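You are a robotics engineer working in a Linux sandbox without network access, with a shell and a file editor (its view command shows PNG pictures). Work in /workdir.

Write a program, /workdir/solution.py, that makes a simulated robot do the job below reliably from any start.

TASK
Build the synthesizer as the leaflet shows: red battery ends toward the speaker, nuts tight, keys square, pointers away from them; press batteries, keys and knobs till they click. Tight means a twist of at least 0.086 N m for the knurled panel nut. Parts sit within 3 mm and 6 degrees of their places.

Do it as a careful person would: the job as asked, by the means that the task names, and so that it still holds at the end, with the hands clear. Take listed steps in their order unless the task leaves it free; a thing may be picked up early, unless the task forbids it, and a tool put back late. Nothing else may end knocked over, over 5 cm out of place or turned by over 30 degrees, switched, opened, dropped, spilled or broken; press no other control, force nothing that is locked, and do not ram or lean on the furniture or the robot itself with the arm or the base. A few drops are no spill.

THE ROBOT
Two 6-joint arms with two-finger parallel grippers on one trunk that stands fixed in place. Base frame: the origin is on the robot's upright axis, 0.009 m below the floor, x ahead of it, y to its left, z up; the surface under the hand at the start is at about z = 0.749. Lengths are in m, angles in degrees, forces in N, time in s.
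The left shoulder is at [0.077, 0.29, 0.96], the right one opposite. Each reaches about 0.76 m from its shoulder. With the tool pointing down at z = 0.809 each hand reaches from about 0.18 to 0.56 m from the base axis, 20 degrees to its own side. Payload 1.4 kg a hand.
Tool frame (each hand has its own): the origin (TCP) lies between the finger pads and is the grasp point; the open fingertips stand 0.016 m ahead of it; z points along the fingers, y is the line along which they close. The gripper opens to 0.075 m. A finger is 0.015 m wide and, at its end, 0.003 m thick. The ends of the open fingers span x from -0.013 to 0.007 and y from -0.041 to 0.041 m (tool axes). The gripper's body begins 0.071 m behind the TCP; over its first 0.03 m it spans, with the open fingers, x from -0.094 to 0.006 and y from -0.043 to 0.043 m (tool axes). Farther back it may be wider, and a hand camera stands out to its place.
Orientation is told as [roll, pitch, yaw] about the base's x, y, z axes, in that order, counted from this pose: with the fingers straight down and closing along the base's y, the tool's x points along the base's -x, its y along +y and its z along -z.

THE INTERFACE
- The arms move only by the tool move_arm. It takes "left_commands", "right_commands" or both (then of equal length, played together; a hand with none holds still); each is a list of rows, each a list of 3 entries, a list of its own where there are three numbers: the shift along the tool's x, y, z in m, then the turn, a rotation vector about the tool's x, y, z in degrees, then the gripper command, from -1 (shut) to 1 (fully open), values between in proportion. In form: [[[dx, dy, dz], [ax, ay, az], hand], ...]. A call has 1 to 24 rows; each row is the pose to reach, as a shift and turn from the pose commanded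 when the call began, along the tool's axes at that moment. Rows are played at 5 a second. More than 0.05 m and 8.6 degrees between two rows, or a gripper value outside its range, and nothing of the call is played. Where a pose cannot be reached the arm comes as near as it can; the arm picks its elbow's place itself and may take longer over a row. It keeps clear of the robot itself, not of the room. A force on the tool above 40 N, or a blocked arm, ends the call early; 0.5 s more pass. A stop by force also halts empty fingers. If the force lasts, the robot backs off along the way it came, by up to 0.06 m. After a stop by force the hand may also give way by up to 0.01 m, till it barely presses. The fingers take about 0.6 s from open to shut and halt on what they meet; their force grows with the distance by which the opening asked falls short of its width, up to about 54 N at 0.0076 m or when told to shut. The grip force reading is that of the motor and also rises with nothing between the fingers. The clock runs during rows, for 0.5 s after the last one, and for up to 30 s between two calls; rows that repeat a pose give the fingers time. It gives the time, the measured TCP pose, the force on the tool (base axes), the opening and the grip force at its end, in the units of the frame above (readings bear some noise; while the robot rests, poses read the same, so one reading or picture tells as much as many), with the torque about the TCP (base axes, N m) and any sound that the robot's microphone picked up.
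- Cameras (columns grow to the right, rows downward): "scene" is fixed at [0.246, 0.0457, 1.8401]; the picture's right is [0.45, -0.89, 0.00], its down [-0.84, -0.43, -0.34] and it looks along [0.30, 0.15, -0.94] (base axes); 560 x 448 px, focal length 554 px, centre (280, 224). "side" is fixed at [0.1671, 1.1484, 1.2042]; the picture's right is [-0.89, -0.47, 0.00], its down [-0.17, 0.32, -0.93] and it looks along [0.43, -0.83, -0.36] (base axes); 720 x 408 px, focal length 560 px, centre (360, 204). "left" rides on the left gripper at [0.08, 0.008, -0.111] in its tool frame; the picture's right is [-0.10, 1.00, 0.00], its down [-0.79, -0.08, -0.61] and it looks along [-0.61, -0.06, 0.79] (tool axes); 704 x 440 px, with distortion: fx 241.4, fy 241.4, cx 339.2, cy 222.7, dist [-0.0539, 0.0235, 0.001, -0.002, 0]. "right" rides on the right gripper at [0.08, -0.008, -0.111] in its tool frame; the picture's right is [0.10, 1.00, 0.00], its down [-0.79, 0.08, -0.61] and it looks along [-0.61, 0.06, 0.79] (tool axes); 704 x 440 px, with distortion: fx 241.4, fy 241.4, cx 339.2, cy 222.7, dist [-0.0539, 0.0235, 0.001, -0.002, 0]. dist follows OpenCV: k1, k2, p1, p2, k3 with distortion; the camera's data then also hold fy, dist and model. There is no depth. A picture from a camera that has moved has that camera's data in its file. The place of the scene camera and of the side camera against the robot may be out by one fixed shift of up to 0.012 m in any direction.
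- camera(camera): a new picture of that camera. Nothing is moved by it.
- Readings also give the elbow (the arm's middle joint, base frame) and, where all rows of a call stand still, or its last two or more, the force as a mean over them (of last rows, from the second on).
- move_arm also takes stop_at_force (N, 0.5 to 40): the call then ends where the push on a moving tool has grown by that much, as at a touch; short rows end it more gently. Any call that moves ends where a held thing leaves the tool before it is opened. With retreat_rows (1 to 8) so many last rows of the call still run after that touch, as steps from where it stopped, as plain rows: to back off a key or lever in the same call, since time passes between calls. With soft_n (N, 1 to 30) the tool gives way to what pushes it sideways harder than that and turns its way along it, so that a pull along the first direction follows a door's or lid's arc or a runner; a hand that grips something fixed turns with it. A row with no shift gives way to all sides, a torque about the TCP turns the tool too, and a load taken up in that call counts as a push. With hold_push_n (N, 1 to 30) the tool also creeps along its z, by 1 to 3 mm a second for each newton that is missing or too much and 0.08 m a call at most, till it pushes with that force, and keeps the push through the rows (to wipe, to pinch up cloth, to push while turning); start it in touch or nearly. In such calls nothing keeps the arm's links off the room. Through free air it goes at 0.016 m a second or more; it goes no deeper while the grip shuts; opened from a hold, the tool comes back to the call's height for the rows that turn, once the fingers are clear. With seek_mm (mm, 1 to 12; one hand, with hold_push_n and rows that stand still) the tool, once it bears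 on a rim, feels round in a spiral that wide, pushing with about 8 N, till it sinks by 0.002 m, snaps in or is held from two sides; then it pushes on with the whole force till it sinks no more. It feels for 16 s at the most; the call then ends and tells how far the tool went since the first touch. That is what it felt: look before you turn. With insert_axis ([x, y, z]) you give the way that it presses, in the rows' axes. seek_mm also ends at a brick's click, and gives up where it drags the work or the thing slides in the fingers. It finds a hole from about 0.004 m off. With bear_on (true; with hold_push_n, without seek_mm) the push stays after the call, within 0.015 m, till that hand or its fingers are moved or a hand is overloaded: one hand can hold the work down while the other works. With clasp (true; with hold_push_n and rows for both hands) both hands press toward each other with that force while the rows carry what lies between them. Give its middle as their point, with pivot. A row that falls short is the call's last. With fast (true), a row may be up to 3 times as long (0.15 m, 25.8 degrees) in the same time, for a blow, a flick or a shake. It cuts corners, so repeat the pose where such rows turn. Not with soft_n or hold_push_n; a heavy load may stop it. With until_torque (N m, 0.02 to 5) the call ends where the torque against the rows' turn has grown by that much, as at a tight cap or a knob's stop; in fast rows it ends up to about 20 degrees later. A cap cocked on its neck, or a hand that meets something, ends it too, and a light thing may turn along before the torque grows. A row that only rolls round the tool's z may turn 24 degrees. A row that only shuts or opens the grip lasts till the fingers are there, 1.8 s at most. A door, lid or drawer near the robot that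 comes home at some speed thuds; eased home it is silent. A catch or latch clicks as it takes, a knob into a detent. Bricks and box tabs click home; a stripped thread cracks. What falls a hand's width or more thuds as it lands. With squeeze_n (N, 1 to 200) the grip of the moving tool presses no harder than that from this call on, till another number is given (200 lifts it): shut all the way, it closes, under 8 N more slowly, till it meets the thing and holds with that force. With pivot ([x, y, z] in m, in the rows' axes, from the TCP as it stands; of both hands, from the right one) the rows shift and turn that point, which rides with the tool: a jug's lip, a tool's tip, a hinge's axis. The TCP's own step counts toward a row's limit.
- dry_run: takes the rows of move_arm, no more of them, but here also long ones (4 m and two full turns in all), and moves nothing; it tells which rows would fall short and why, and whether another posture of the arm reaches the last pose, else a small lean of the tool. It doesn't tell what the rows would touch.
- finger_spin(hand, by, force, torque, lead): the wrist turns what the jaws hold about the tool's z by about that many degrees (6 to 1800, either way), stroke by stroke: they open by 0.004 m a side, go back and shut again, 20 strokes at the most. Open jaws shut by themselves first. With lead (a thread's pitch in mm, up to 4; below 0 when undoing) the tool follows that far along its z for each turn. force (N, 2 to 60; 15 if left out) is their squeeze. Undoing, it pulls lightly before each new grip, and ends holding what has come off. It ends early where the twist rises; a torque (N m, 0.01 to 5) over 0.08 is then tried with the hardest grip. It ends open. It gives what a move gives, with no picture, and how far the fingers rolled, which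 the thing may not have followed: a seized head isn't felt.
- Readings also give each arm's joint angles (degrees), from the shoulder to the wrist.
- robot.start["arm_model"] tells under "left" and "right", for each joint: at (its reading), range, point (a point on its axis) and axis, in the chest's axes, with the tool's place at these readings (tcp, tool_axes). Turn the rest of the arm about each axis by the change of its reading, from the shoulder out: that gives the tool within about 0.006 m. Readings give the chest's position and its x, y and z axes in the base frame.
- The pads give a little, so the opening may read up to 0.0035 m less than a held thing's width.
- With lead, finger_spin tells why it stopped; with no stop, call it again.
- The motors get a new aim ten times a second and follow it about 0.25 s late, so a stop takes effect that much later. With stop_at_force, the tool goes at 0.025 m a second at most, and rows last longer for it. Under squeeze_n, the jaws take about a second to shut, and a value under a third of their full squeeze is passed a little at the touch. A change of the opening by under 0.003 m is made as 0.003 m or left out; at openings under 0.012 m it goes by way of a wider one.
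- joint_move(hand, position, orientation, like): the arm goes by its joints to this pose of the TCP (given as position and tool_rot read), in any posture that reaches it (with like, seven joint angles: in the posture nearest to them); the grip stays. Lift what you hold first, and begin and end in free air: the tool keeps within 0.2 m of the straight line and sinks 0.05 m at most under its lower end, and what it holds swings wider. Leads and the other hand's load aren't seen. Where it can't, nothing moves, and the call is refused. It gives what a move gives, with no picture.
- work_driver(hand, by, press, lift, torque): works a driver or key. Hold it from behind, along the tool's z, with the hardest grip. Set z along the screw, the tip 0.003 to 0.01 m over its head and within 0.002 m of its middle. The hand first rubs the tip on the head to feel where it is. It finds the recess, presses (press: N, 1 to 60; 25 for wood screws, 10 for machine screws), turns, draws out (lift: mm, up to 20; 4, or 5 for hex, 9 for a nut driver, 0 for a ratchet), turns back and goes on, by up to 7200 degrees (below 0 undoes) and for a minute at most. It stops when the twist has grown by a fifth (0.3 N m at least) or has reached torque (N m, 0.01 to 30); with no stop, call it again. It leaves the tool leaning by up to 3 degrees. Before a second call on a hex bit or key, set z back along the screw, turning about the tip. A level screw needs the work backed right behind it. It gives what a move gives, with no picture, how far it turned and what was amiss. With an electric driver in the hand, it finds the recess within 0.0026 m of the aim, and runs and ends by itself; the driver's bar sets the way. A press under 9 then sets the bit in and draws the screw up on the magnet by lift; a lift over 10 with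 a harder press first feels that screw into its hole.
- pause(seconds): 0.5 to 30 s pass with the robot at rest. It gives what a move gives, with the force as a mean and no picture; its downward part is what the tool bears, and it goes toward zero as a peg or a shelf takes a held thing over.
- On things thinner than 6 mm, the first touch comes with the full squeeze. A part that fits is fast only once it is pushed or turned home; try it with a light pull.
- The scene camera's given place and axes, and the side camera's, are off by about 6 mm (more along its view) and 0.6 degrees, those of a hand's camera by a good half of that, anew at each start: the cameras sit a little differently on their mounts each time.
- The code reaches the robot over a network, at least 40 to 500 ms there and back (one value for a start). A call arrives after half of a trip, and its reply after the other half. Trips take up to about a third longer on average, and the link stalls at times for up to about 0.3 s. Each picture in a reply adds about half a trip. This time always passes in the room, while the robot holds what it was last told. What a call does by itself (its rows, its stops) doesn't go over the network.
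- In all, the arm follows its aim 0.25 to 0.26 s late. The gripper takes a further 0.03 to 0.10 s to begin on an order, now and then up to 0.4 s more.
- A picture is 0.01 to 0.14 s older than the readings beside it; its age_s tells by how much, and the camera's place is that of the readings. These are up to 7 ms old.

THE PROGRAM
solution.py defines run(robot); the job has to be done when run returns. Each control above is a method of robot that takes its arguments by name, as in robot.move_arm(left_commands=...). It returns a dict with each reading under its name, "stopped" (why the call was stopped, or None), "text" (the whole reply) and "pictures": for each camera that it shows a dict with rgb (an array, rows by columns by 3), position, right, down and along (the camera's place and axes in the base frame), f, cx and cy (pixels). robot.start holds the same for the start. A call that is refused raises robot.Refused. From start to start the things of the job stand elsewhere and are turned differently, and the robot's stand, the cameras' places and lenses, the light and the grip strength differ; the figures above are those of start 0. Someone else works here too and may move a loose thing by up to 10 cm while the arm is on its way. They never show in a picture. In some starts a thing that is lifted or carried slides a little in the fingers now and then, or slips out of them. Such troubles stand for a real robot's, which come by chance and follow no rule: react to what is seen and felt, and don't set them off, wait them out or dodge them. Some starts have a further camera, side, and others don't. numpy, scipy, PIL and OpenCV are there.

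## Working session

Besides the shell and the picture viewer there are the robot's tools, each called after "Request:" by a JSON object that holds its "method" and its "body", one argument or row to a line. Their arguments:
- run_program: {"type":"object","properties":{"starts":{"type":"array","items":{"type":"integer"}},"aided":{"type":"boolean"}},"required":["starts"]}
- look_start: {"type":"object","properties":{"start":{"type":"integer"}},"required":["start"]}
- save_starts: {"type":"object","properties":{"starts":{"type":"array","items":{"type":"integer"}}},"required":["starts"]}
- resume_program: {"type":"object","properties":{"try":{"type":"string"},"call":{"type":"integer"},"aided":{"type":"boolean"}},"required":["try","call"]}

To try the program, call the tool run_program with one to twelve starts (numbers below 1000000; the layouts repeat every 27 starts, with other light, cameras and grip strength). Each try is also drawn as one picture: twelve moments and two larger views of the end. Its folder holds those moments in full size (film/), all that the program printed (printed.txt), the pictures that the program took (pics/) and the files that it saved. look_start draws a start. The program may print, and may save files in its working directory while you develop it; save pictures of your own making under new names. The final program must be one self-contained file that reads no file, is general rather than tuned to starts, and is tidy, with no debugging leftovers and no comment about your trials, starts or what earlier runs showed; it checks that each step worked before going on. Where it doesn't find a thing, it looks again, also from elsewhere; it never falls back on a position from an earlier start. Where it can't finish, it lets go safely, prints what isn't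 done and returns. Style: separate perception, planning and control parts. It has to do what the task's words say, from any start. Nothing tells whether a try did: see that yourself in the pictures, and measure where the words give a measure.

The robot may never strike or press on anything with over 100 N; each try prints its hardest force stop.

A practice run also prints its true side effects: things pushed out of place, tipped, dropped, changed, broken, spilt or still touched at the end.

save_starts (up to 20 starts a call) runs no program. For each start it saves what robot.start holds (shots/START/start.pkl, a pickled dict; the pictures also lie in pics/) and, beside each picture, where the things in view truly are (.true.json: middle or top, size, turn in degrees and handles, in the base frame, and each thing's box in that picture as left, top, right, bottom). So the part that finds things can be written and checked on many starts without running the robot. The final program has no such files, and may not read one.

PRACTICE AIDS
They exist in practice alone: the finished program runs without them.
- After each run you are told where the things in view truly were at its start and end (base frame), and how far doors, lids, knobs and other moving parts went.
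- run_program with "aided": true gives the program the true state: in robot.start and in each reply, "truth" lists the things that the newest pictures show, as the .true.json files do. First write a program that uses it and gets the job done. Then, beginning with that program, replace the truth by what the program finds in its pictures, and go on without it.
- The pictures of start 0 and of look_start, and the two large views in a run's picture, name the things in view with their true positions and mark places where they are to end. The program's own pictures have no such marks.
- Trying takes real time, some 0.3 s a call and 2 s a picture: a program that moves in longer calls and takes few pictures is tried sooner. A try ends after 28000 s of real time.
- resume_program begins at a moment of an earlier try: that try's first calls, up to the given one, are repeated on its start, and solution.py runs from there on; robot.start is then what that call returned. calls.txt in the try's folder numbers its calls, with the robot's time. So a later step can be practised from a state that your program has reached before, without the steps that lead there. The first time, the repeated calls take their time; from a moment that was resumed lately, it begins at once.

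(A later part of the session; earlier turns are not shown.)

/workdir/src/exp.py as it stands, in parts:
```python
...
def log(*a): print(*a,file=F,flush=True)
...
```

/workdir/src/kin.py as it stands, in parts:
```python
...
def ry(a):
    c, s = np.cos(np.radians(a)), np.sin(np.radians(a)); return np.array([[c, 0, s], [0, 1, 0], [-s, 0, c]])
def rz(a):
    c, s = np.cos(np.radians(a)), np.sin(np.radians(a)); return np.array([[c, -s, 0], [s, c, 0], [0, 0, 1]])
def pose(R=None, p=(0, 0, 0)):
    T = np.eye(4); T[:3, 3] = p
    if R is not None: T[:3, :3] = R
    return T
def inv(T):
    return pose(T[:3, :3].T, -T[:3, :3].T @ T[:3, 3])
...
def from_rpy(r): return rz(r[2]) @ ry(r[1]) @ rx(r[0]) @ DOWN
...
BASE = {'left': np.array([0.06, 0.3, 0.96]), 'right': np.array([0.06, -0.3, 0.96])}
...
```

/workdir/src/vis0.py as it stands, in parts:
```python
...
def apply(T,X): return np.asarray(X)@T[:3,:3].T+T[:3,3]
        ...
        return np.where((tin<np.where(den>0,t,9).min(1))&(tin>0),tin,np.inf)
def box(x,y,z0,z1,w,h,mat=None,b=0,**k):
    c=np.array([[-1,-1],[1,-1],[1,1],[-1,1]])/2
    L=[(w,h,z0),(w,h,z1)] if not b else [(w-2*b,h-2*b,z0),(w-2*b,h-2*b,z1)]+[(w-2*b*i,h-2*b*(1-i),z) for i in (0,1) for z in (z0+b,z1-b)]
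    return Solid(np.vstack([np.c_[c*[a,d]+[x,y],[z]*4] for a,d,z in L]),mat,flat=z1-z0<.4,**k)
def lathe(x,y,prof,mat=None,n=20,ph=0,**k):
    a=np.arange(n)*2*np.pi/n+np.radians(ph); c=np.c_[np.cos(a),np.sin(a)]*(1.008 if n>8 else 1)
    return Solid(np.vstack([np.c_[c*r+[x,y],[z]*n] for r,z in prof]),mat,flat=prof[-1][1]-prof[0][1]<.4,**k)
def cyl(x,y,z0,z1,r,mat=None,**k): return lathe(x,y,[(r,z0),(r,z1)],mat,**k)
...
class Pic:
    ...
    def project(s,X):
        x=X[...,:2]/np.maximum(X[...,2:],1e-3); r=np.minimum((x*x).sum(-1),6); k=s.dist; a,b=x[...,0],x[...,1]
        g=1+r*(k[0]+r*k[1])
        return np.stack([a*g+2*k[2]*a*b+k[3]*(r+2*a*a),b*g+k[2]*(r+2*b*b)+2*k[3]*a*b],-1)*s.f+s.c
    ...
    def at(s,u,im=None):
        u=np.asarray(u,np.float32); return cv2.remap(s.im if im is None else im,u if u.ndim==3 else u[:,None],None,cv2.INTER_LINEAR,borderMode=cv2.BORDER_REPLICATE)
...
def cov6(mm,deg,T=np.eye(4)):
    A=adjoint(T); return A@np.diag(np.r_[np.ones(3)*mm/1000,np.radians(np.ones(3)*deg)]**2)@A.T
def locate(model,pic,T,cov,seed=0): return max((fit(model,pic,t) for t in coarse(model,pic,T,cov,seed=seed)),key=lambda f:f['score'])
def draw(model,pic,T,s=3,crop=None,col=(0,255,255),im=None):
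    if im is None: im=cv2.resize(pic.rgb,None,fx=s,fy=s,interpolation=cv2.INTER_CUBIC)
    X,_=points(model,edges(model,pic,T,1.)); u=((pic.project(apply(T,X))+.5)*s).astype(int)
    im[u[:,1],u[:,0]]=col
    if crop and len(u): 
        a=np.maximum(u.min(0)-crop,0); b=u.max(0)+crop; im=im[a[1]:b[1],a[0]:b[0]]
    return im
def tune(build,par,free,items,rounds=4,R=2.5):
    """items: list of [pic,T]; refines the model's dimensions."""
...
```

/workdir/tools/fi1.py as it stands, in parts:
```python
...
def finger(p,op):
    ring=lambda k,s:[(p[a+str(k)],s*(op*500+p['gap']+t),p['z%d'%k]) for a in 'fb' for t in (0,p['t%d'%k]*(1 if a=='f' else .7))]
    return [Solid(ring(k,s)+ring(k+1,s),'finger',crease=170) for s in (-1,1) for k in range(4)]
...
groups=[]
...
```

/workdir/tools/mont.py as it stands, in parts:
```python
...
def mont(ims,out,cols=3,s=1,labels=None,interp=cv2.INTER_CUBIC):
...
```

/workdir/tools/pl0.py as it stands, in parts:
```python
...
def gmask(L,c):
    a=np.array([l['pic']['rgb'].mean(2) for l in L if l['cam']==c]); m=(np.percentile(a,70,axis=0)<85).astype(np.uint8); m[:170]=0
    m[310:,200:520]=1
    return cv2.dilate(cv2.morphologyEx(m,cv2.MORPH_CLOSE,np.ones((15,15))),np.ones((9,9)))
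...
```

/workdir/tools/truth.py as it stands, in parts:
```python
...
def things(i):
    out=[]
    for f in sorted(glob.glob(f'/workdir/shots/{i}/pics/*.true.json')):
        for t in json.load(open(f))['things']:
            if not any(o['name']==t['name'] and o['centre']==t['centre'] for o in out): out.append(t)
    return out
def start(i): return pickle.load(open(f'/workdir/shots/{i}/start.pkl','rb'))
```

View /workdir/v/m.png

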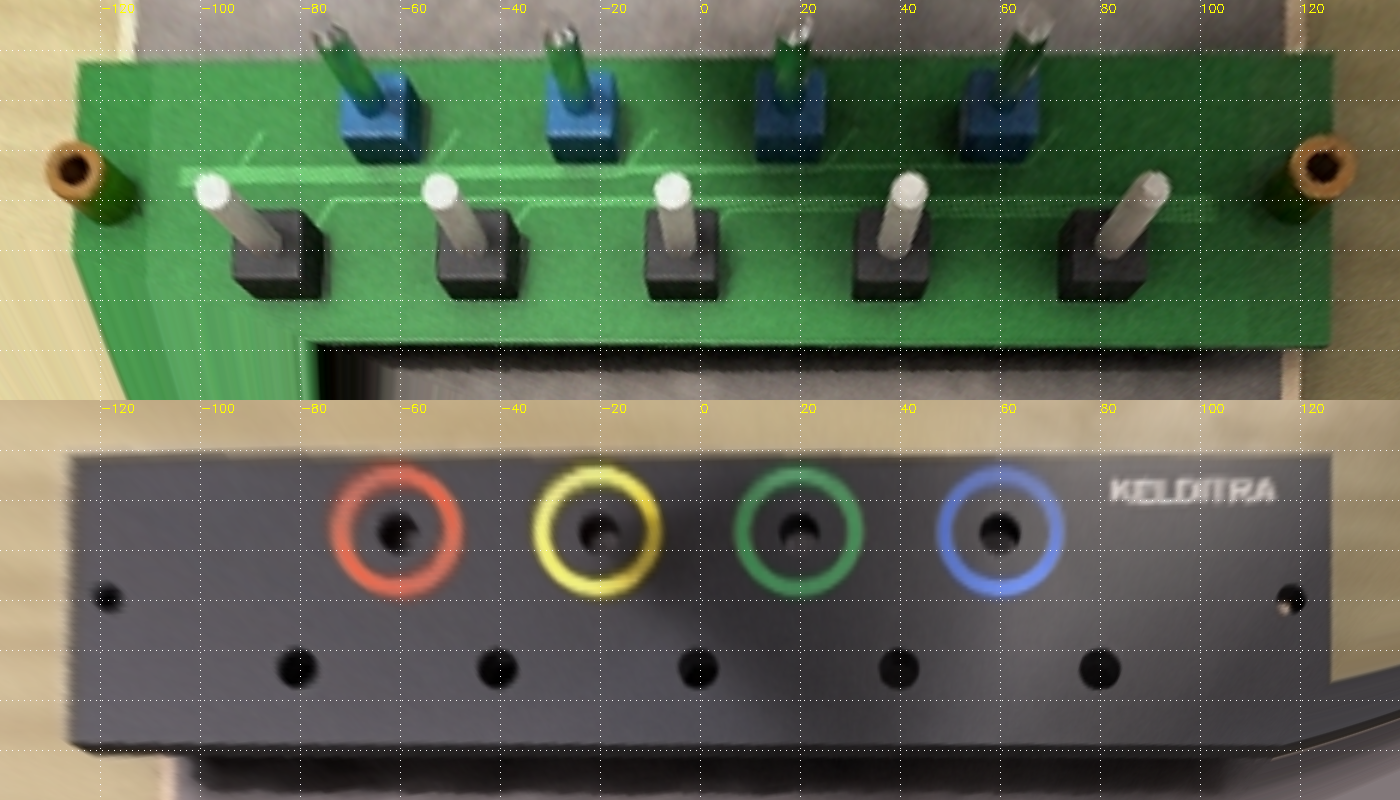

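```bash
cd /workdir && cat > tools/bp0.py <<'E'
import sys; sys.path[:0]=['tools','src']
from pl0 import *
BP=dict(L=252,W=58,t=2,bx=118,br=5.5,bi=2.8,bz=10,kx=40,ky=-13,kw=13,kz=8,sr=3,sz=24,px=40,py=13,pw=12,pz=8,hr=2.9,hz=24,sb=.5,hb=.8)
def board(p):
    p=NS(**p); m=[box(0,0,0,p.t,p.L,p.W,'green',crease=100,w=.6)]
    for x in (-p.bx,p.bx): m+=[cyl(x,0,p.t,p.bz,p.br),cyl(x,0,p.bz,p.bz+.05,p.bi)]
    for i in range(-2,3): m+=[box(i*p.kx,p.ky,p.t,p.kz,p.kw,p.kw,'black',crease=100),lathe(i*p.kx,p.ky,[(p.sr,p.kz),(p.sr,p.sz-p.sb),(p.sr-p.sb,p.sz)],'pale',crease=100)]
    for i in (-1.5,-.5,.5,1.5): m+=[box(i*p.px,p.py,p.t,p.pz,p.pw,p.pw,'blue',crease=100),lathe(i*p.px,p.py,[(p.hr,p.pz),(p.hr,p.hz-p.hb),(p.hr-p.hb,p.hz)],crease=100)]
    return m
NP=dict(L=252,W=58,t=3,bx=118,bi=3,kx=40,ky=-13.5,kr=4,px=40,py=13.5,pr=4,ro=13.3,ri=10.3)
def panel(p):
    p=NS(**p); m=[box(0,0,0,p.t,p.L,p.W,'panel',w=.6,crease=100)]
    for x in (-p.bx,p.bx): m+=[cyl(x,0,p.t,p.t+.05,p.bi)]
    for i in range(-2,3): m+=[cyl(i*p.kx,p.ky,p.t,p.t+.05,p.kr)]
    for i,c in zip((-1.5,-.5,.5,1.5),('red','yellow','green','blue')): m+=[cyl(i*p.px,p.py,p.t,p.t+.03,p.ro,c),cyl(i*p.px,p.py,p.t,p.t+.06,p.ri,'panel'),cyl(i*p.px,p.py,p.t,p.t+.09,p.pr)]
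    return m
if __name__=='__main__':
  for name,tag,build,P0,h in (('circuit','circuit',board,BP,12),('front','front',panel,NP,1.5)):
    M=build(P0); items=[]
    for st in (2,13,1,9):
        L=pickle.load(open(f'runs/005_start{st}/log.pkl','rb'))
        for l in L:
            if l['tag']!=tag: continue
            t=[t for t in l['truth'] if name in t['name']]
            if not t: continue
            t=t[0]; p=Pic(l['pic']); p.mask=gmask(L,l['cam']); c=l['cam']; tool=pose(from_rpy(l['read'][c+'_tool_rot']),l['read'][c+'_position'])
            fs=[]
            for s in ((-1,1) if t['tilt'] else (0,)):
                P=pose(rz(t['yaw'])@ry(s*t['tilt']),t['centre'])@pose(None,[0,0,-h/1000])
                fs+=[locate(M,p,inv(p.T)@P,cov6(6,2.5,inv(P)@tool)+cov6(1,2),seed=k) for k in range(2)]
            f=max(fs,key=lambda f:f['score']); print(st,t['tilt'],round(f['score'],2),end='; ')
            if f['score']>.4: items.append([p,f['T']])
    par=tune(build,P0,[k for k in P0 if k not in('bx',)],items,8); M=build(par)
    pickle.dump((par,items),open(f'v/{name}.pkl','wb'))
    mont([draw(M,*items[i],2.5,10) for i in (0,2)],f'v/{name}.png',1)
E
export OPENBLAS_NUM_THREADS=1; time python3 tools/bp0.py
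```

```text
Traceback (most recent call last):
  File "/workdir/tools/bp0.py", line 19, in <module>
    M=build(P0); items=[]
  File "/workdir/tools/bp0.py", line 5, in board
    p=NS(**p); m=[box(0,0,0,p.t,p.L,p.W,'green',crease=100,w=.6)]
                  ~~~^^^^^^^^^^^^^^^^^^^^^^^^^^^^^^^^^^^^^^^^^^^
TypeError: box() got multiple values for argument 'w'

real	0m0.291s
user	0m0.267s
sys	0m0.024s
```

View /workdir/v/circuit.png

```text
The path /workdir/v/circuit.png does not exist. Please provide a valid path.
```

```bash
cd /workdir && python3 - <<'E'
s=open('src/vis0.py').read()
s=s.replace("def box(x,y,z0,z1,w,h,mat=None,b=0,**k):\n","def box(x,y,z0,z1,wd,h,mat=None,b=0,**k):\n    w=wd\n")
open('src/vis0.py','w').write(s)
E
sed -i "s/p.mask=gmask(L,l\['cam'\])/p.mask=MK[l['cam']]/; s/^        for l in L:$/        MK={c:gmask(L,c) for c in BASE}\n        for l in L:/" tools/bp0.py
export OPENBLAS_NUM_THREADS=1; time python3 tools/bp0.py
```

```text
2 0 0.53; 2 0 0.57; 2 0 0.54; 2 0 0.58; 13 0 0.58; 13 0 0.56; 13 0 0.54; 13 0 0.54; 1 9 0.42; 1 9 0.48; 1 9 0.46; 1 9 0.5; 9 3 0.48; 9 3 0.48; 9 3 0.52; 9 3 0.49; 0.684 {'L': 251.05, 'W': 57.32, 't': 1.68, 'bx': 118, 'br': 5.68, 'bi': 2.82, 'bz': 9.02, 'kx': 40.01, 'ky': -14.03, 'kw': 13.42, 'kz': 8.67, 'sr': 3.02, 'sz': 23.3, 'px': 40.03, 'py': 12.98, 'pw': 12.41, 'pz': 8.84, 'hr': 2.81, 'hz': 24.9, 'sb': 1.52, 'hb': 2.06}
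2 0 0.66; 2 0 0.74; 2 0 0.68; 2 0 0.68; 13 0 0.61; 13 0 0.6; 13 0 0.64; 13 0 0.65; 1 0 0.7; 1 0 0.56; 1 0 0.67; 1 0 0.67; 9 0 0.63; 9 0 0.66; 9 0 0.64; 9 0 0.66; 0.805 {'L': 251.76, 'W': 57.34, 't': 2.91, 'bx': 118, 'bi': 2.74, 'kx': 40.07, 'ky': -14.07, 'kr': 3.85, 'px': 40.05, 'py': 13.0, 'pr': 3.85, 'ro': 12.79, 'ri': 9.56}
real	0m16.555s
user	0m16.560s
sys	0m0.961s
```

View /workdir/v/circuit.png

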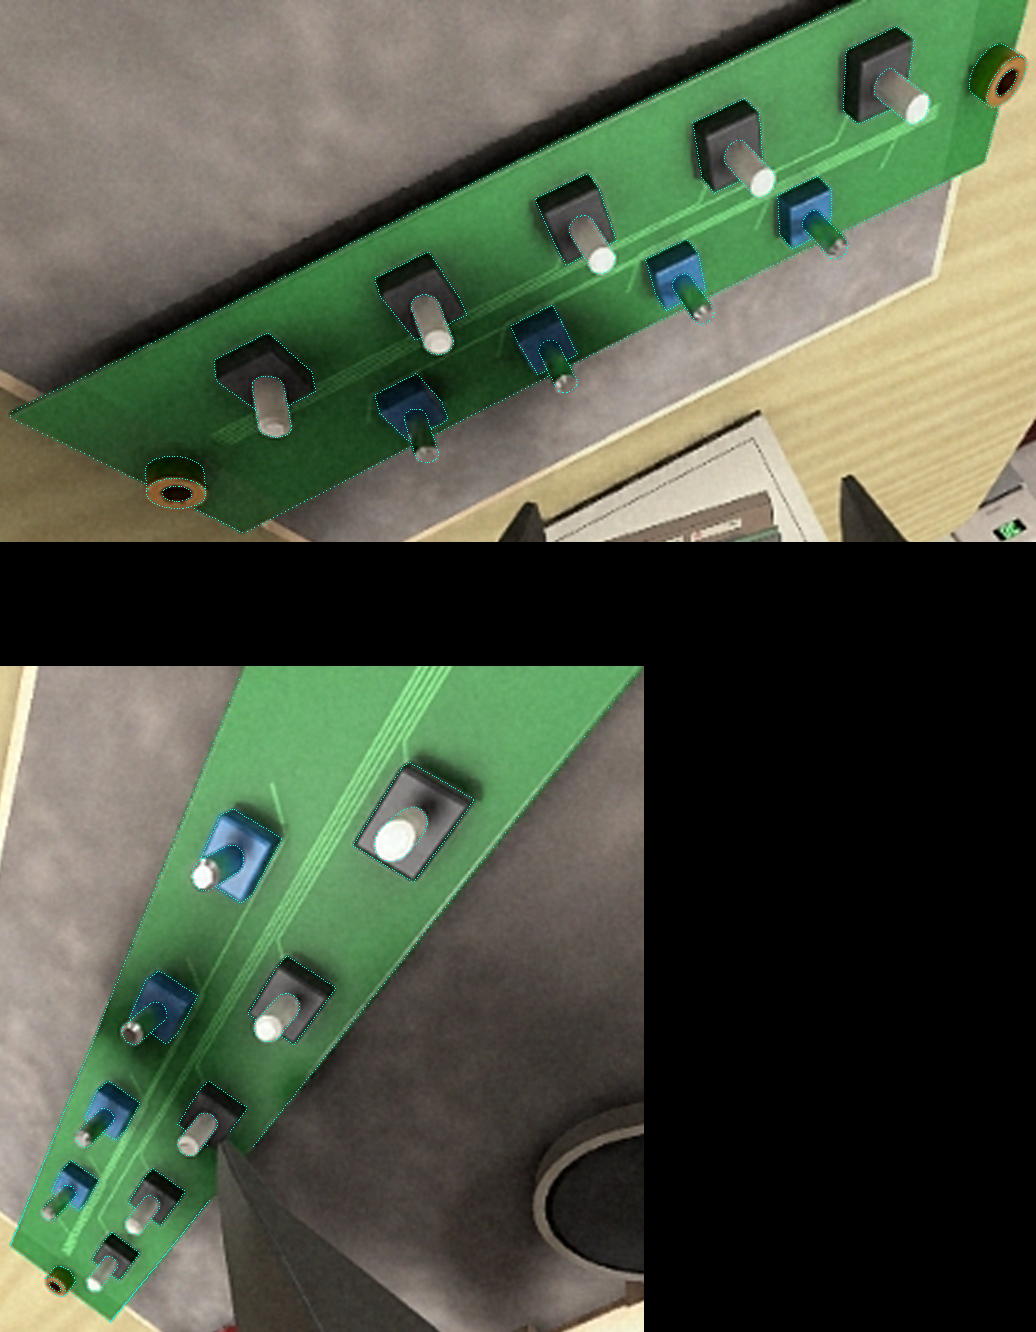

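```bash
cd /workdir && cat > /tmp/a.py <<'E'
import sys; sys.path[:0]=['tools','src']
from pl0 import *
rows={}
for st in (2,13,1,9):
    L=pickle.load(open(f'runs/005_start{st}/log.pkl','rb'))
    for i,l in enumerate(L):
        p=Pic(l['pic'])
        for t in l['truth']:
            n=[k for k in ('speaker','battery','nut','key','knob') if k in t['name']]
            if not n: continue
            X=apply(inv(p.T),t['centre']); u=p.project(X); d=np.linalg.norm(X)
            if d<.24 and 40<u[0]<660 and 25<u[1]<260:
                R=Rotation.align_vectors([X,[0,-1,0]],[[0,0,1],[0,1,0]],weights=[np.inf,1])[0].as_matrix(); s=(.04 if n[0] in('speaker','battery') else .024)/d
                x,y=np.meshgrid(np.linspace(-s,s,170),np.linspace(-s,s,170)); U=p.project(np.dstack([x,y,x*0+1])@R.T).astype(np.float32)
                rows.setdefault(n[0],[]).append((d-(.1 if t['tilt']>20 and n[0]!='battery' else 0),cv2.remap(p.rgb,U,None,cv2.INTER_CUBIC),f"{st}:{i} t{t['tilt']}"))
ims=[];lb=[]
for k,v in rows.items():
    v=sorted(v,key=lambda a:a[0])[:16 if k in('nut','knob') else 8]; print(k,len(v)); ims+=[a[1] for a in v]; lb+=[a[2] for a in v]
mont(ims,'v/m.png',8,1,lb)
E
python3 /tmp/a.py
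```

```text
battery 8
speaker 8
nut 16
key 8
knob 16
```

View /workdir/v/m.png

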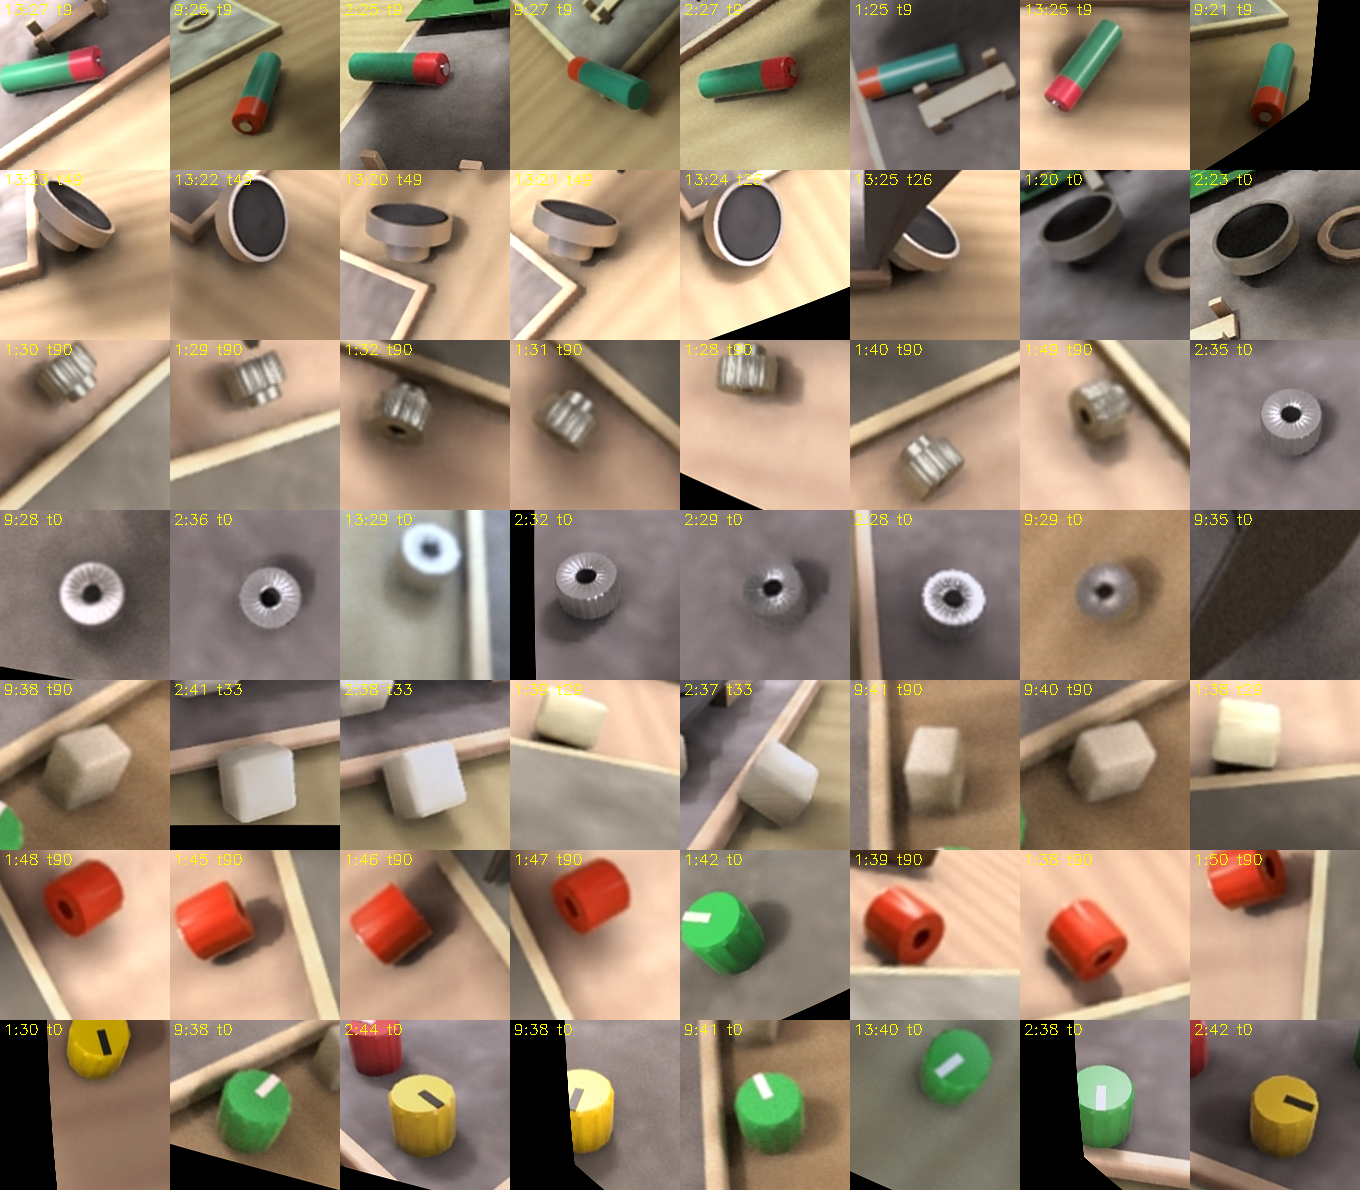

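```bash
cd /workdir
head -20 runs/005_start2/calls.txt | cut -c1-200; sed -n 1,60p runs/006_start2/log.txt | cut -c1-220; sed -n '/^def run/,$p' solution.py
```

```text
1 0.2 s dry_run
2 0.4 s dry_run
3 1.6 s joint_move
4 3.2 s joint_move
5 4.5 s pause
6 4.7 s camera
7 5.9 s joint_move
8 7.2 s pause
9 7.5 s camera
10 8.8 s joint_move
11 10.1 s pause
12 10.4 s camera
13 12.3 s joint_move
14 13.6 s pause
15 13.8 s camera
16 15.7 s joint_move
17 17.1 s pause
18 17.3 s camera
19 18.6 s joint_move
20 19.9 s pause
0.0 [ 0.33 -0.77  0.62 -0.38 -0.01 -0.27] [-2.0, -1.7, 0.2] 2.4
0.25 [ 0.34 -0.68  0.6  -0.37 -0.04 -0.16] [-1.8, -0.7, 0.4] 3.4
0.5 [ 0.44 -0.09 -0.01  0.22  0.06  0.14] [-0.9, -1.5, 0.5] 4.3
0.75 [ 0.66  0.25 -0.42  0.81  0.5   0.76] [-2.6, -1.9, -0.2] 5.3
1.0 [ 0.73  0.24 -0.43  0.83  0.5   0.93] [-0.8, 0.1, 0.7] 6.3
1.25 [ 1.08  0.75 -0.91  1.21  0.97  1.28] [-1.6, -0.6, 0.0] 7.2
1.5 [ 1.13  0.71 -0.86  1.21  0.97  1.33] [-0.6, -0.5, 0.0] 8.2
1.75 [ 1.55  1.23 -1.41  1.72  1.3   1.76] [-2.0, -1.3, 0.6] 9.2
2.0 [ 1.78  1.2  -1.4   1.73  1.52  1.88] [-1.2, -1.0, 0.7] 10.2
1.75 [ 1.73  1.32 -1.56  1.76  1.52  1.84] [-2.3, -1.4, 0.5] 11.1
1.5 [ 1.61  1.24 -1.47  1.62  1.47  1.82] [0.2, 0.2, 0.6] 12.1
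1.25 [ 1.52  1.26 -1.57  1.7   1.47  1.73] [-0.7, 0.2, 0.0] 13.1
1.0 [ 1.45  1.3  -1.45  1.31  1.46  1.66] [1.8, 0.5, 0.9] 14.0
0.75 [ 1.    1.3  -1.41  1.2   1.06  1.3 ] [1.4, 0.4, 0.2] 15.0
0.5 [ 0.82  1.22 -0.97  0.76  0.89  0.72] [3.0, 1.0, -0.5] 16.2
0.25 [ 0.61  0.93 -0.47  0.38  0.74  0.52] [2.1, 0.5, -0.6] 17.1
0.0 [ 0.23  0.9  -0.37  0.33  0.3   0.13] [1.7, 0.5, -0.9] 18.1
-0.25 [-0.02  0.22  0.29 -0.43  0.19 -0.12] [3.7, 2.1, 1.4] 19.2
-0.5 [-0.47  0.21  0.38 -0.48 -0.26 -0.57] [1.1, 0.3, -0.2] 20.2
-0.75 [-0.45  0.21  0.39 -0.44 -0.16 -0.55] [0.9, 1.4, -0.8] 21.1
-1.0 [-0.76 -0.22  0.83 -1.01 -0.81 -0.76] [-0.2, 0.4, -0.1] 22.1
-1.25 [-1.   -0.54  1.18 -1.39 -0.89 -1.  ] [1.9, 1.6, -0.4] 23.1
-1.5 [-1.32 -0.61  1.11 -1.3  -1.31 -1.32] [3.2, 1.0, 0.1] 24.1
-1.75 [-1.56 -0.89  1.4  -1.52 -1.33 -1.45] [1.2, 0.7, 0.0] 25.0
-2.0 [-1.73 -1.09  1.56 -1.71 -1.36 -1.62] [4.0, 1.0, 0.9] 26.0
-1.75 [-1.68 -1.28  1.67 -1.71 -1.33 -1.67] [0.9, 0.9, -0.2] 27.0
-1.5 [-1.59 -1.29  1.71 -1.74 -1.33 -1.68] [1.6, 1.6, 0.4] 27.9
-1.25 [-1.42 -1.25  1.6  -1.32 -1.24 -1.61] [0.0, -1.3, 0.3] 28.9
-1.0 [-1.26 -1.2   1.64 -1.35 -1.05 -1.45] [-0.1, -1.1, -0.2] 29.9
-0.75 [-1.06 -1.17  1.56 -1.3  -1.05 -1.26] [0.0, -0.3, 0.2] 30.9
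-0.5 [-0.71 -0.93  0.7  -0.46 -0.71 -1.01] [-1.6, -1.0, 0.3] 31.8
-0.25 [-0.64 -0.91  0.77 -0.55 -0.7  -0.84] [-0.1, 0.1, 0.9] 32.8
0.0 [-0.15 -0.5   0.37 -0.07 -0.24 -0.45] [-1.3, -1.1, -1.2] 33.8
2 [ 2.01  1.27 -1.15  1.56  1.89  1.92] [-1.6, -1.2, -0.7] 34.7
2 [ 2.04  1.28 -1.17  1.57  1.89  1.95] [-2.1, -1.9, -0.8] 35.7
0 [ 0.38  0.85 -0.1  -0.02  0.47  0.38] [2.1, 1.1, -0.7] 36.7
-2 [-1.7  -1.29  1.76 -1.86 -1.52 -1.7 ] [-0.5, -0.3, -0.3] 37.6
-2 [-1.75 -1.3   1.76 -1.85 -1.52 -1.65] [1.9, -0.4, 0.4] 38.6
-1 [-1.26 -1.25  1.71 -1.34 -0.95 -1.16] [-1.1, -0.6, -0.2] 39.6
[-1.25 -1.24  1.7  -1.34 -0.95 -1.15]
1 47.7 [363.7 330.2 874.4] [0.0, -1.2, -0.3] [-0.5, 0.7, -0.1] 0.0749 0.2 None []
1 49.0 [ 400.7 -156.3  861. ] [1.2, -0.5, -0.1] [-0.4, -1.0, -0.1] 0.0749 0.0 None []
0.5 50.6 [361.3 329.7 872.5] [0.0, -0.5, -0.1] [-1.1, -0.8, 0.3] 0.0559 0.1 None []
0.5 52.2 [ 401.  -155.9  862. ] [1.3, -0.5, -0.1] [-1.3, -1.6, -0.9] 0.0559 0.1 None []
0 53.8 [361.1 329.7 872.2] [0.0, -0.3, -0.1] [-0.4, -0.4, -0.1] 0.0379 0.2 None []
0 55.3 [ 401.  -155.8  862. ] [1.3, -0.5, -0.1] [-1.7, -0.6, 0.3] 0.0379 0.0 None []
-0.5 56.9 [361.5 329.6 872.2] [0.1, -0.4, -0.2] [0.6, 0.0, -0.5] 0.019 0.2 None []
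-0.5 58.4 [ 401.4 -155.7  862.3] [1.3, -0.5, -0.1] [-0.8, 0.2, -0.7] 0.019 0.1 None []
-0.8 59.8 [361.5 329.8 872.2] [0.0, -0.5, -0.2] [1.2, -0.3, 0.0] 0.0079 0.2 None []
-0.8 61.6 [ 401.5 -155.7  862.3] [1.3, -0.6, -0.1] [0.1, -0.4, 0.0] 0.0079 0.1 None []
-1 63.2 [360.7 329.4 872.1] [0.0, -0.2, -0.2] [-1.5, -0.4, 0.4] 0.0 38.0 None []
-1 64.7 [ 401.5 -155.7  862.3] [1.3, -0.6, -0.1] [-0.9, -0.7, -0.5] 0.0 38.7 None []
it found no way there; nothing moved
it found no way there; nothing moved
it found no way there; nothing moved
it found no way there; nothing moved
down 71.8 [330.5 188.1 787.5] [-0.1, -0.6, -0.1] [0.1, 0.0, -0.1] 0.0454 0.0 None []
shut 75.0 [328.3 188.1 785.7] [-0.1, -0.2, -0.1] [-1.4, 0.7, 2.8] 0.0106 21.4 None []
drag 76.8 [325.8 186.8 786.1] [-0.7, -3.0, -0.3] [4.0, 1.1, 2.7] 0.0106 21.0 None []
[{'name': 'synthesizer plinth', 'centre': [0.43, 0.248, 0.771], 'size': [0.26, 0.08, 0.066], 'yaw': 30.0, 'tilt': 0, 'foot_top_z': [0.738, 0.804]}]
def run(robot):
    x=X(robot); h='right'; rng=np.random.default_rng(int(x.r['left_position'][0]*1e4))
    x.jm('left',pose(DOWN,(.3,.35,.95)))
    T=pose(DOWN,(.40,-.15,.87)); x.jm(h,T); d=np.array([.3,.75,.55,.35,.45,.35]); R=[]
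    S={'plain':None,'ff':None,'ff2':None}
    for N in (6,12):
        for a0,a1 in ((4,1),(3,1.5),(2,.8)): S[f'alt{N}_{a0}_{a1}']=np.linspace(a0,a1,N)*(-1)**np.arange(N)
    S['sq12_2_.8']=np.repeat(np.linspace(2,.8,6)*(-1)**np.arange(6),2)
    S['sq20_2_.8']=np.repeat(np.linspace(2,.8,10)*(-1)**np.arange(10),2)
    S['alt22']=np.linspace(3,.8,22)*(-1)**np.arange(22)
    for rep in range(8):
        for k,v in S.items():
            T=pose(from_rotvec(rng.normal(0,1,3))@DOWN,np.array((.40,-.15,.87))+rng.normal(0,.004,3)); q=ik(h,T); q0=x.q(h); sg=np.sign(q-q0)
            if k=='plain': Ts=[T]
            elif k=='ff': Ts=[fk(h,q+d*sg)]
            elif k=='ff2': Ts=[fk(h,q+d*sg)]*3+[T]
            else: Ts=[fk(h,q+a*d*[1,1,-1,1,1,1]) for a in v]+[T]
            x.mv(h,Ts,step=.05); R.append((k,q,q0,x.q(h),x.meas(h)[:3,3]-T[:3,3]))
    pickle.dump(R,open('log.pkl','wb'))
```

```bash
cd /workdir && cat > /tmp/a.py <<'E'
import sys; sys.path[:0]=['tools','src']
from pl0 import *
for i in range(27):
    T=truth.things(i); g=lambda n:[t for t in T if n in t['name']]
    P=lambda t:pose(rz(t['yaw']),t['centre'])
    d=lambda h,X:np.linalg.norm((np.atleast_2d(X)-BASE[h])[:,:2],axis=1)
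    b=g('circuit')[0]; p=g('front')[0]; pl=g('plinth')[0]
    st=apply(P(b),[[k*.04,-.014,0] for k in range(-2,3)]+[[k*.04,.013,0] for k in (-1.5,-.5,.5,1.5)])
    pp=apply(P(p),[[k*.02,0,0] for k in range(-5,6)])
    sm=np.array([t['centre'] for t in g('key')+g('knob')+g('nut')]); bs=np.array([t['centre'] for t in g('batt')+g('speaker')])
    print(i,'board mid %.2f min %.2f yaw %4d | panel mid %.2f min %.2f | small max %.2f nleft %d| bat %.2f | plinth'%(d('left',st)[2],d('left',st).min(),b['yaw'],d('right',pp)[5],d('right',pp).min(),np.minimum(d('left',sm),d('right',sm)).max(),(d('left',sm)<.6).sum(),d('left',bs).max()),pl['centre'][:2],pl['yaw'])
E
python3 /tmp/a.py
```

```text
0 board mid 0.70 min 0.65 yaw   97 | panel mid 0.59 min 0.55 | small max 0.56 nleft 7| bat 0.57 | plinth [0.487, 0.237] 44.0
1 board mid 0.61 min 0.57 yaw -111 | panel mid 0.55 min 0.50 | small max 0.53 nleft 7| bat 0.55 | plinth [0.47, 0.173] -15.0
2 board mid 0.51 min 0.47 yaw  -85 | panel mid 0.56 min 0.51 | small max 0.48 nleft 9| bat 0.53 | plinth [0.43, 0.248] 30.0
3 board mid 0.58 min 0.55 yaw -110 | panel mid 0.55 min 0.52 | small max 0.57 nleft 5| bat 0.60 | plinth [0.406, 0.155] 175.0
4 board mid 0.55 min 0.52 yaw  -91 | panel mid 0.53 min 0.49 | small max 0.49 nleft 8| bat 0.48 | plinth [0.391, 0.241] 52.0
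5 board mid 0.54 min 0.48 yaw   61 | panel mid 0.52 min 0.48 | small max 0.52 nleft 7| bat 0.51 | plinth [0.311, 0.236] 20.0
6 board mid 0.60 min 0.56 yaw  -84 | panel mid 0.68 min 0.65 | small max 0.59 nleft 7| bat 0.44 | plinth [0.48, 0.292] 66.0
7 board mid 0.52 min 0.50 yaw  -97 | panel mid 0.57 min 0.54 | small max 0.56 nleft 4| bat 0.39 | plinth [0.468, 0.124] -20.0
8 board mid 0.51 min 0.49 yaw -103 | panel mid 0.51 min 0.49 | small max 0.51 nleft 7| bat 0.37 | plinth [0.286, 0.098] 17.0
9 board mid 0.60 min 0.56 yaw -112 | panel mid 0.58 min 0.57 | small max 0.56 nleft 4| bat 0.43 | plinth [0.383, 0.135] 154.0
10 board mid 0.56 min 0.55 yaw  -69 | panel mid 0.58 min 0.54 | small max 0.53 nleft 7| bat 0.45 | plinth [0.419, 0.316] 7.0
11 board mid 0.55 min 0.53 yaw  -88 | panel mid 0.61 min 0.58 | small max 0.55 nleft 6| bat 0.51 | plinth [0.377, 0.167] 160.0
12 board mid 0.56 min 0.54 yaw -104 | panel mid 0.47 min 0.45 | small max 0.47 nleft 5| bat 0.49 | plinth [0.431, 0.119] -179.0
13 board mid 0.56 min 0.52 yaw  100 | panel mid 0.65 min 0.62 | small max 0.58 nleft 8| bat 0.42 | plinth [0.46, 0.232] 176.0
14 board mid 0.52 min 0.46 yaw   80 | panel mid 0.58 min 0.55 | small max 0.51 nleft 9| bat 0.47 | plinth [0.36, 0.285] 178.0
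15 board mid 0.57 min 0.52 yaw   88 | panel mid 0.54 min 0.51 | small max 0.52 nleft 8| bat 0.49 | plinth [0.336, 0.211] 156.0
16 board mid 0.51 min 0.48 yaw  -84 | panel mid 0.58 min 0.57 | small max 0.54 nleft 4| bat 0.39 | plinth [0.379, 0.202] -14.0
17 board mid 0.63 min 0.60 yaw  -90 | panel mid 0.63 min 0.58 | small max 0.59 nleft 6| bat 0.49 | plinth [0.517, 0.168] -3.0
18 board mid 0.58 min 0.54 yaw   95 | panel mid 0.55 min 0.51 | small max 0.51 nleft 9| bat 0.49 | plinth [0.373, 0.179] 158.0
19 board mid 0.60 min 0.57 yaw  -98 | panel mid 0.54 min 0.50 | small max 0.56 nleft 8| bat 0.52 | plinth [0.405, 0.155] -5.0
20 board mid 0.55 min 0.54 yaw  -87 | panel mid 0.66 min 0.63 | small max 0.59 nleft 8| bat 0.50 | plinth [0.384, 0.247] -157.0
21 board mid 0.65 min 0.64 yaw  -79 | panel mid 0.55 min 0.51 | small max 0.57 nleft 6| bat 0.51 | plinth [0.464, 0.23] -166.0
22 board mid 0.67 min 0.63 yaw -117 | panel mid 0.59 min 0.57 | small max 0.58 nleft 1| bat 0.64 | plinth [0.495, 0.123] -4.0
23 board mid 0.59 min 0.57 yaw  -69 | panel mid 0.54 min 0.50 | small max 0.52 nleft 6| bat 0.54 | plinth [0.397, 0.181] 2.0
24 board mid 0.54 min 0.52 yaw  -95 | panel mid 0.49 min 0.45 | small max 0.52 nleft 8| bat 0.51 | plinth [0.397, 0.223] 145.0
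25 board mid 0.57 min 0.53 yaw  -93 | panel mid 0.58 min 0.53 | small max 0.54 nleft 9| bat 0.54 | plinth [0.476, 0.232] 22.0
26 board mid 0.70 min 0.67 yaw  -92 | panel mid 0.60 min 0.55 | small max 0.61 nleft 4| bat 0.64 | plinth [0.448, 0.224] -168.0
```

```bash
cd /workdir && cat > /tmp/a.py <<'E'
import sys,glob; sys.path[:0]=['tools','src']
from pl0 import *
best={}
for i in sorted(int(f.split('/')[1]) for f in glob.glob('shots/*')):
    p=Pic(truth.start(i)['pictures']['scene']); v=-p.T[2,2]
    if v>best.get(i%27,(0,))[0]: best[i%27]=(v,i,p)
ims=[];lb=[]
for k in sorted(best):
    v,i,p=best[k]
    if v<.75: continue
    z=[t for t in truth.things(i) if 'plinth' in t['name']][0]['foot_top_z'][0]; s=300
    y,x=np.meshgrid(np.arange(.85,-.45,-1/s),np.arange(.85,.05,-1/s)); im=np.ascontiguousarray(p.at(p.project(apply(inv(p.T),np.dstack([x,y,x*0+z]))),p.rgb))
    px=lambda X:(int((.85-X[1])*s),int((.85-X[0])*s))
    for h in BASE: cv2.circle(im,px(BASE[h]),int(.48*s),(255,0,255))
    for t in truth.things(i): cv2.circle(im,px(t['centre']),4,(0,255,255))
    ims.append(im); lb.append(k)
print(len(ims)); mont(ims[:20],'v/m.png',4,1,lb)
E
python3 /tmp/a.py
```

```text
22
```

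View /workdir/v/m.png

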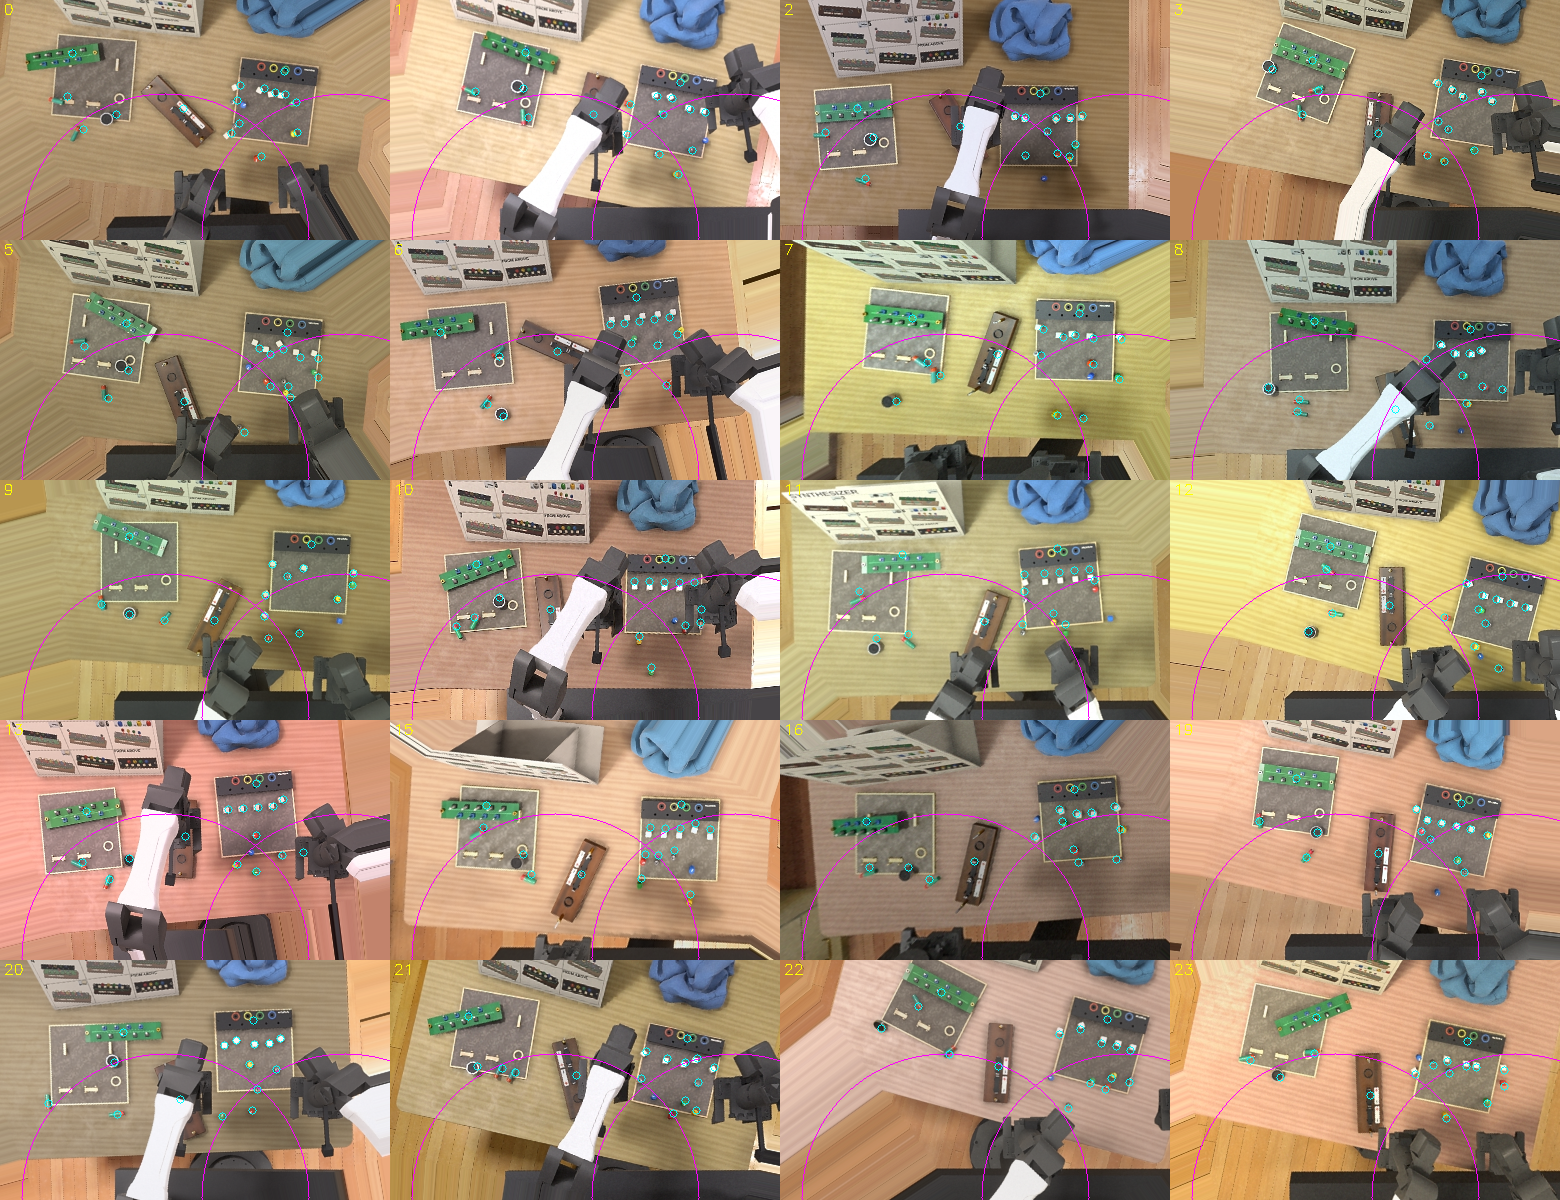

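```bash
cd /workdir && df -h . | tail -1 && cat shots/0/pics/000_left.json && export OPENBLAS_NUM_THREADS=1 && sed -i "s/^FP=dict.*/FP=dict(z0=15.5,f0=3,b0=-4,t0=2,z1=12,f1=5,b1=-8,t1=3.2,z2=-14,f2=5.4,b2=-26,t2=7.3,z3=-49,f3=6,b3=-47,t3=21.5,z4=-66,f4=7,b4=-60,t4=23,i0=0,i1=0,i2=0.3,i3=1.5,i4=2)/; s/^    ring=lambda.*/    ring=lambda k,s:[(p[a+str(k)],s*(op*500+t),p['z%d'%k]) for a in 'fb' for t in (p['i%d'%k],p['t%d'%k]*(1 if a=='f' else .7))]/" tools/fi1.py && sed -i '$d' tools/fi1.py && cat >> tools/fi1.py <<'E'
mont([draw(finger(par,op),pic,g['T'],3)[480:1000,660:1380] for g in groups[-2:] for (pic,op) in [g['pics'][i] for i in (3,5)]],'v/a.png',2)
E
time python3 tools/fi1.py
```

```text
/dev/vda        252G  2.1G   80G   3% /
{"position": [0.2235, 0.1476, 1.0839], "right": [0.1011, 0.9949, -0.0068], "down": [0.7876, -0.0759, 0.6115], "along": [0.6079, -0.0671, -0.7911], "f": 241.4, "cx": 339.2, "cy": 222.7, "fy": 241.4, "dist": [-0.0539, 0.0235, 0.001, -0.002, 0], "model": "radial", "age_s": 0.031}left [0.37 0.16 0.45 0.06 0.06 0.04]
right [0.19 0.19 0.19 0.06 0.06 0.05]
0.18262606103099305 {'z0': 13.96, 'f0': 2.81, 'b0': -2.47, 't0': 2.42, 'z1': 13.48, 'f1': 5.68, 'b1': -6.58, 't1': 2.77, 'z2': -11.87, 'f2': 5.24, 'b2': -27.81, 't2': 7.46, 'z3': -51.36, 'f3': 5.92, 'b3': -65.63, 't3': 23.08, 'z4': -66, 'f4': 5.64, 'b4': -60.01, 't4': 23.57, 'i0': 0.09, 'i1': 0.01, 'i2': 0.5, 'i3': 3.92, 'i4': 2.8}
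left err [-0.15 -0.05  0.65  0.06  0.02  0.07] [2.04 1.85 4.43 0.15 0.15 0.19] abs [  79.34    8.12 -111.77  -28.44  -31.43   91.71] [3.41 1.94 3.23 0.15 0.21 0.17]
right err [ 0.53  0.17 -0.08  0.01 -0.13 -0.03] [1.93 1.84 3.49 0.16 0.14 0.24] abs [  80.73   -7.95 -112.77  -30.65  -27.61   81.09] [2.46 1.97 3.   0.18 0.19 0.21]
real	0m22.578s
user	0m19.709s
sys	0m2.727s
```

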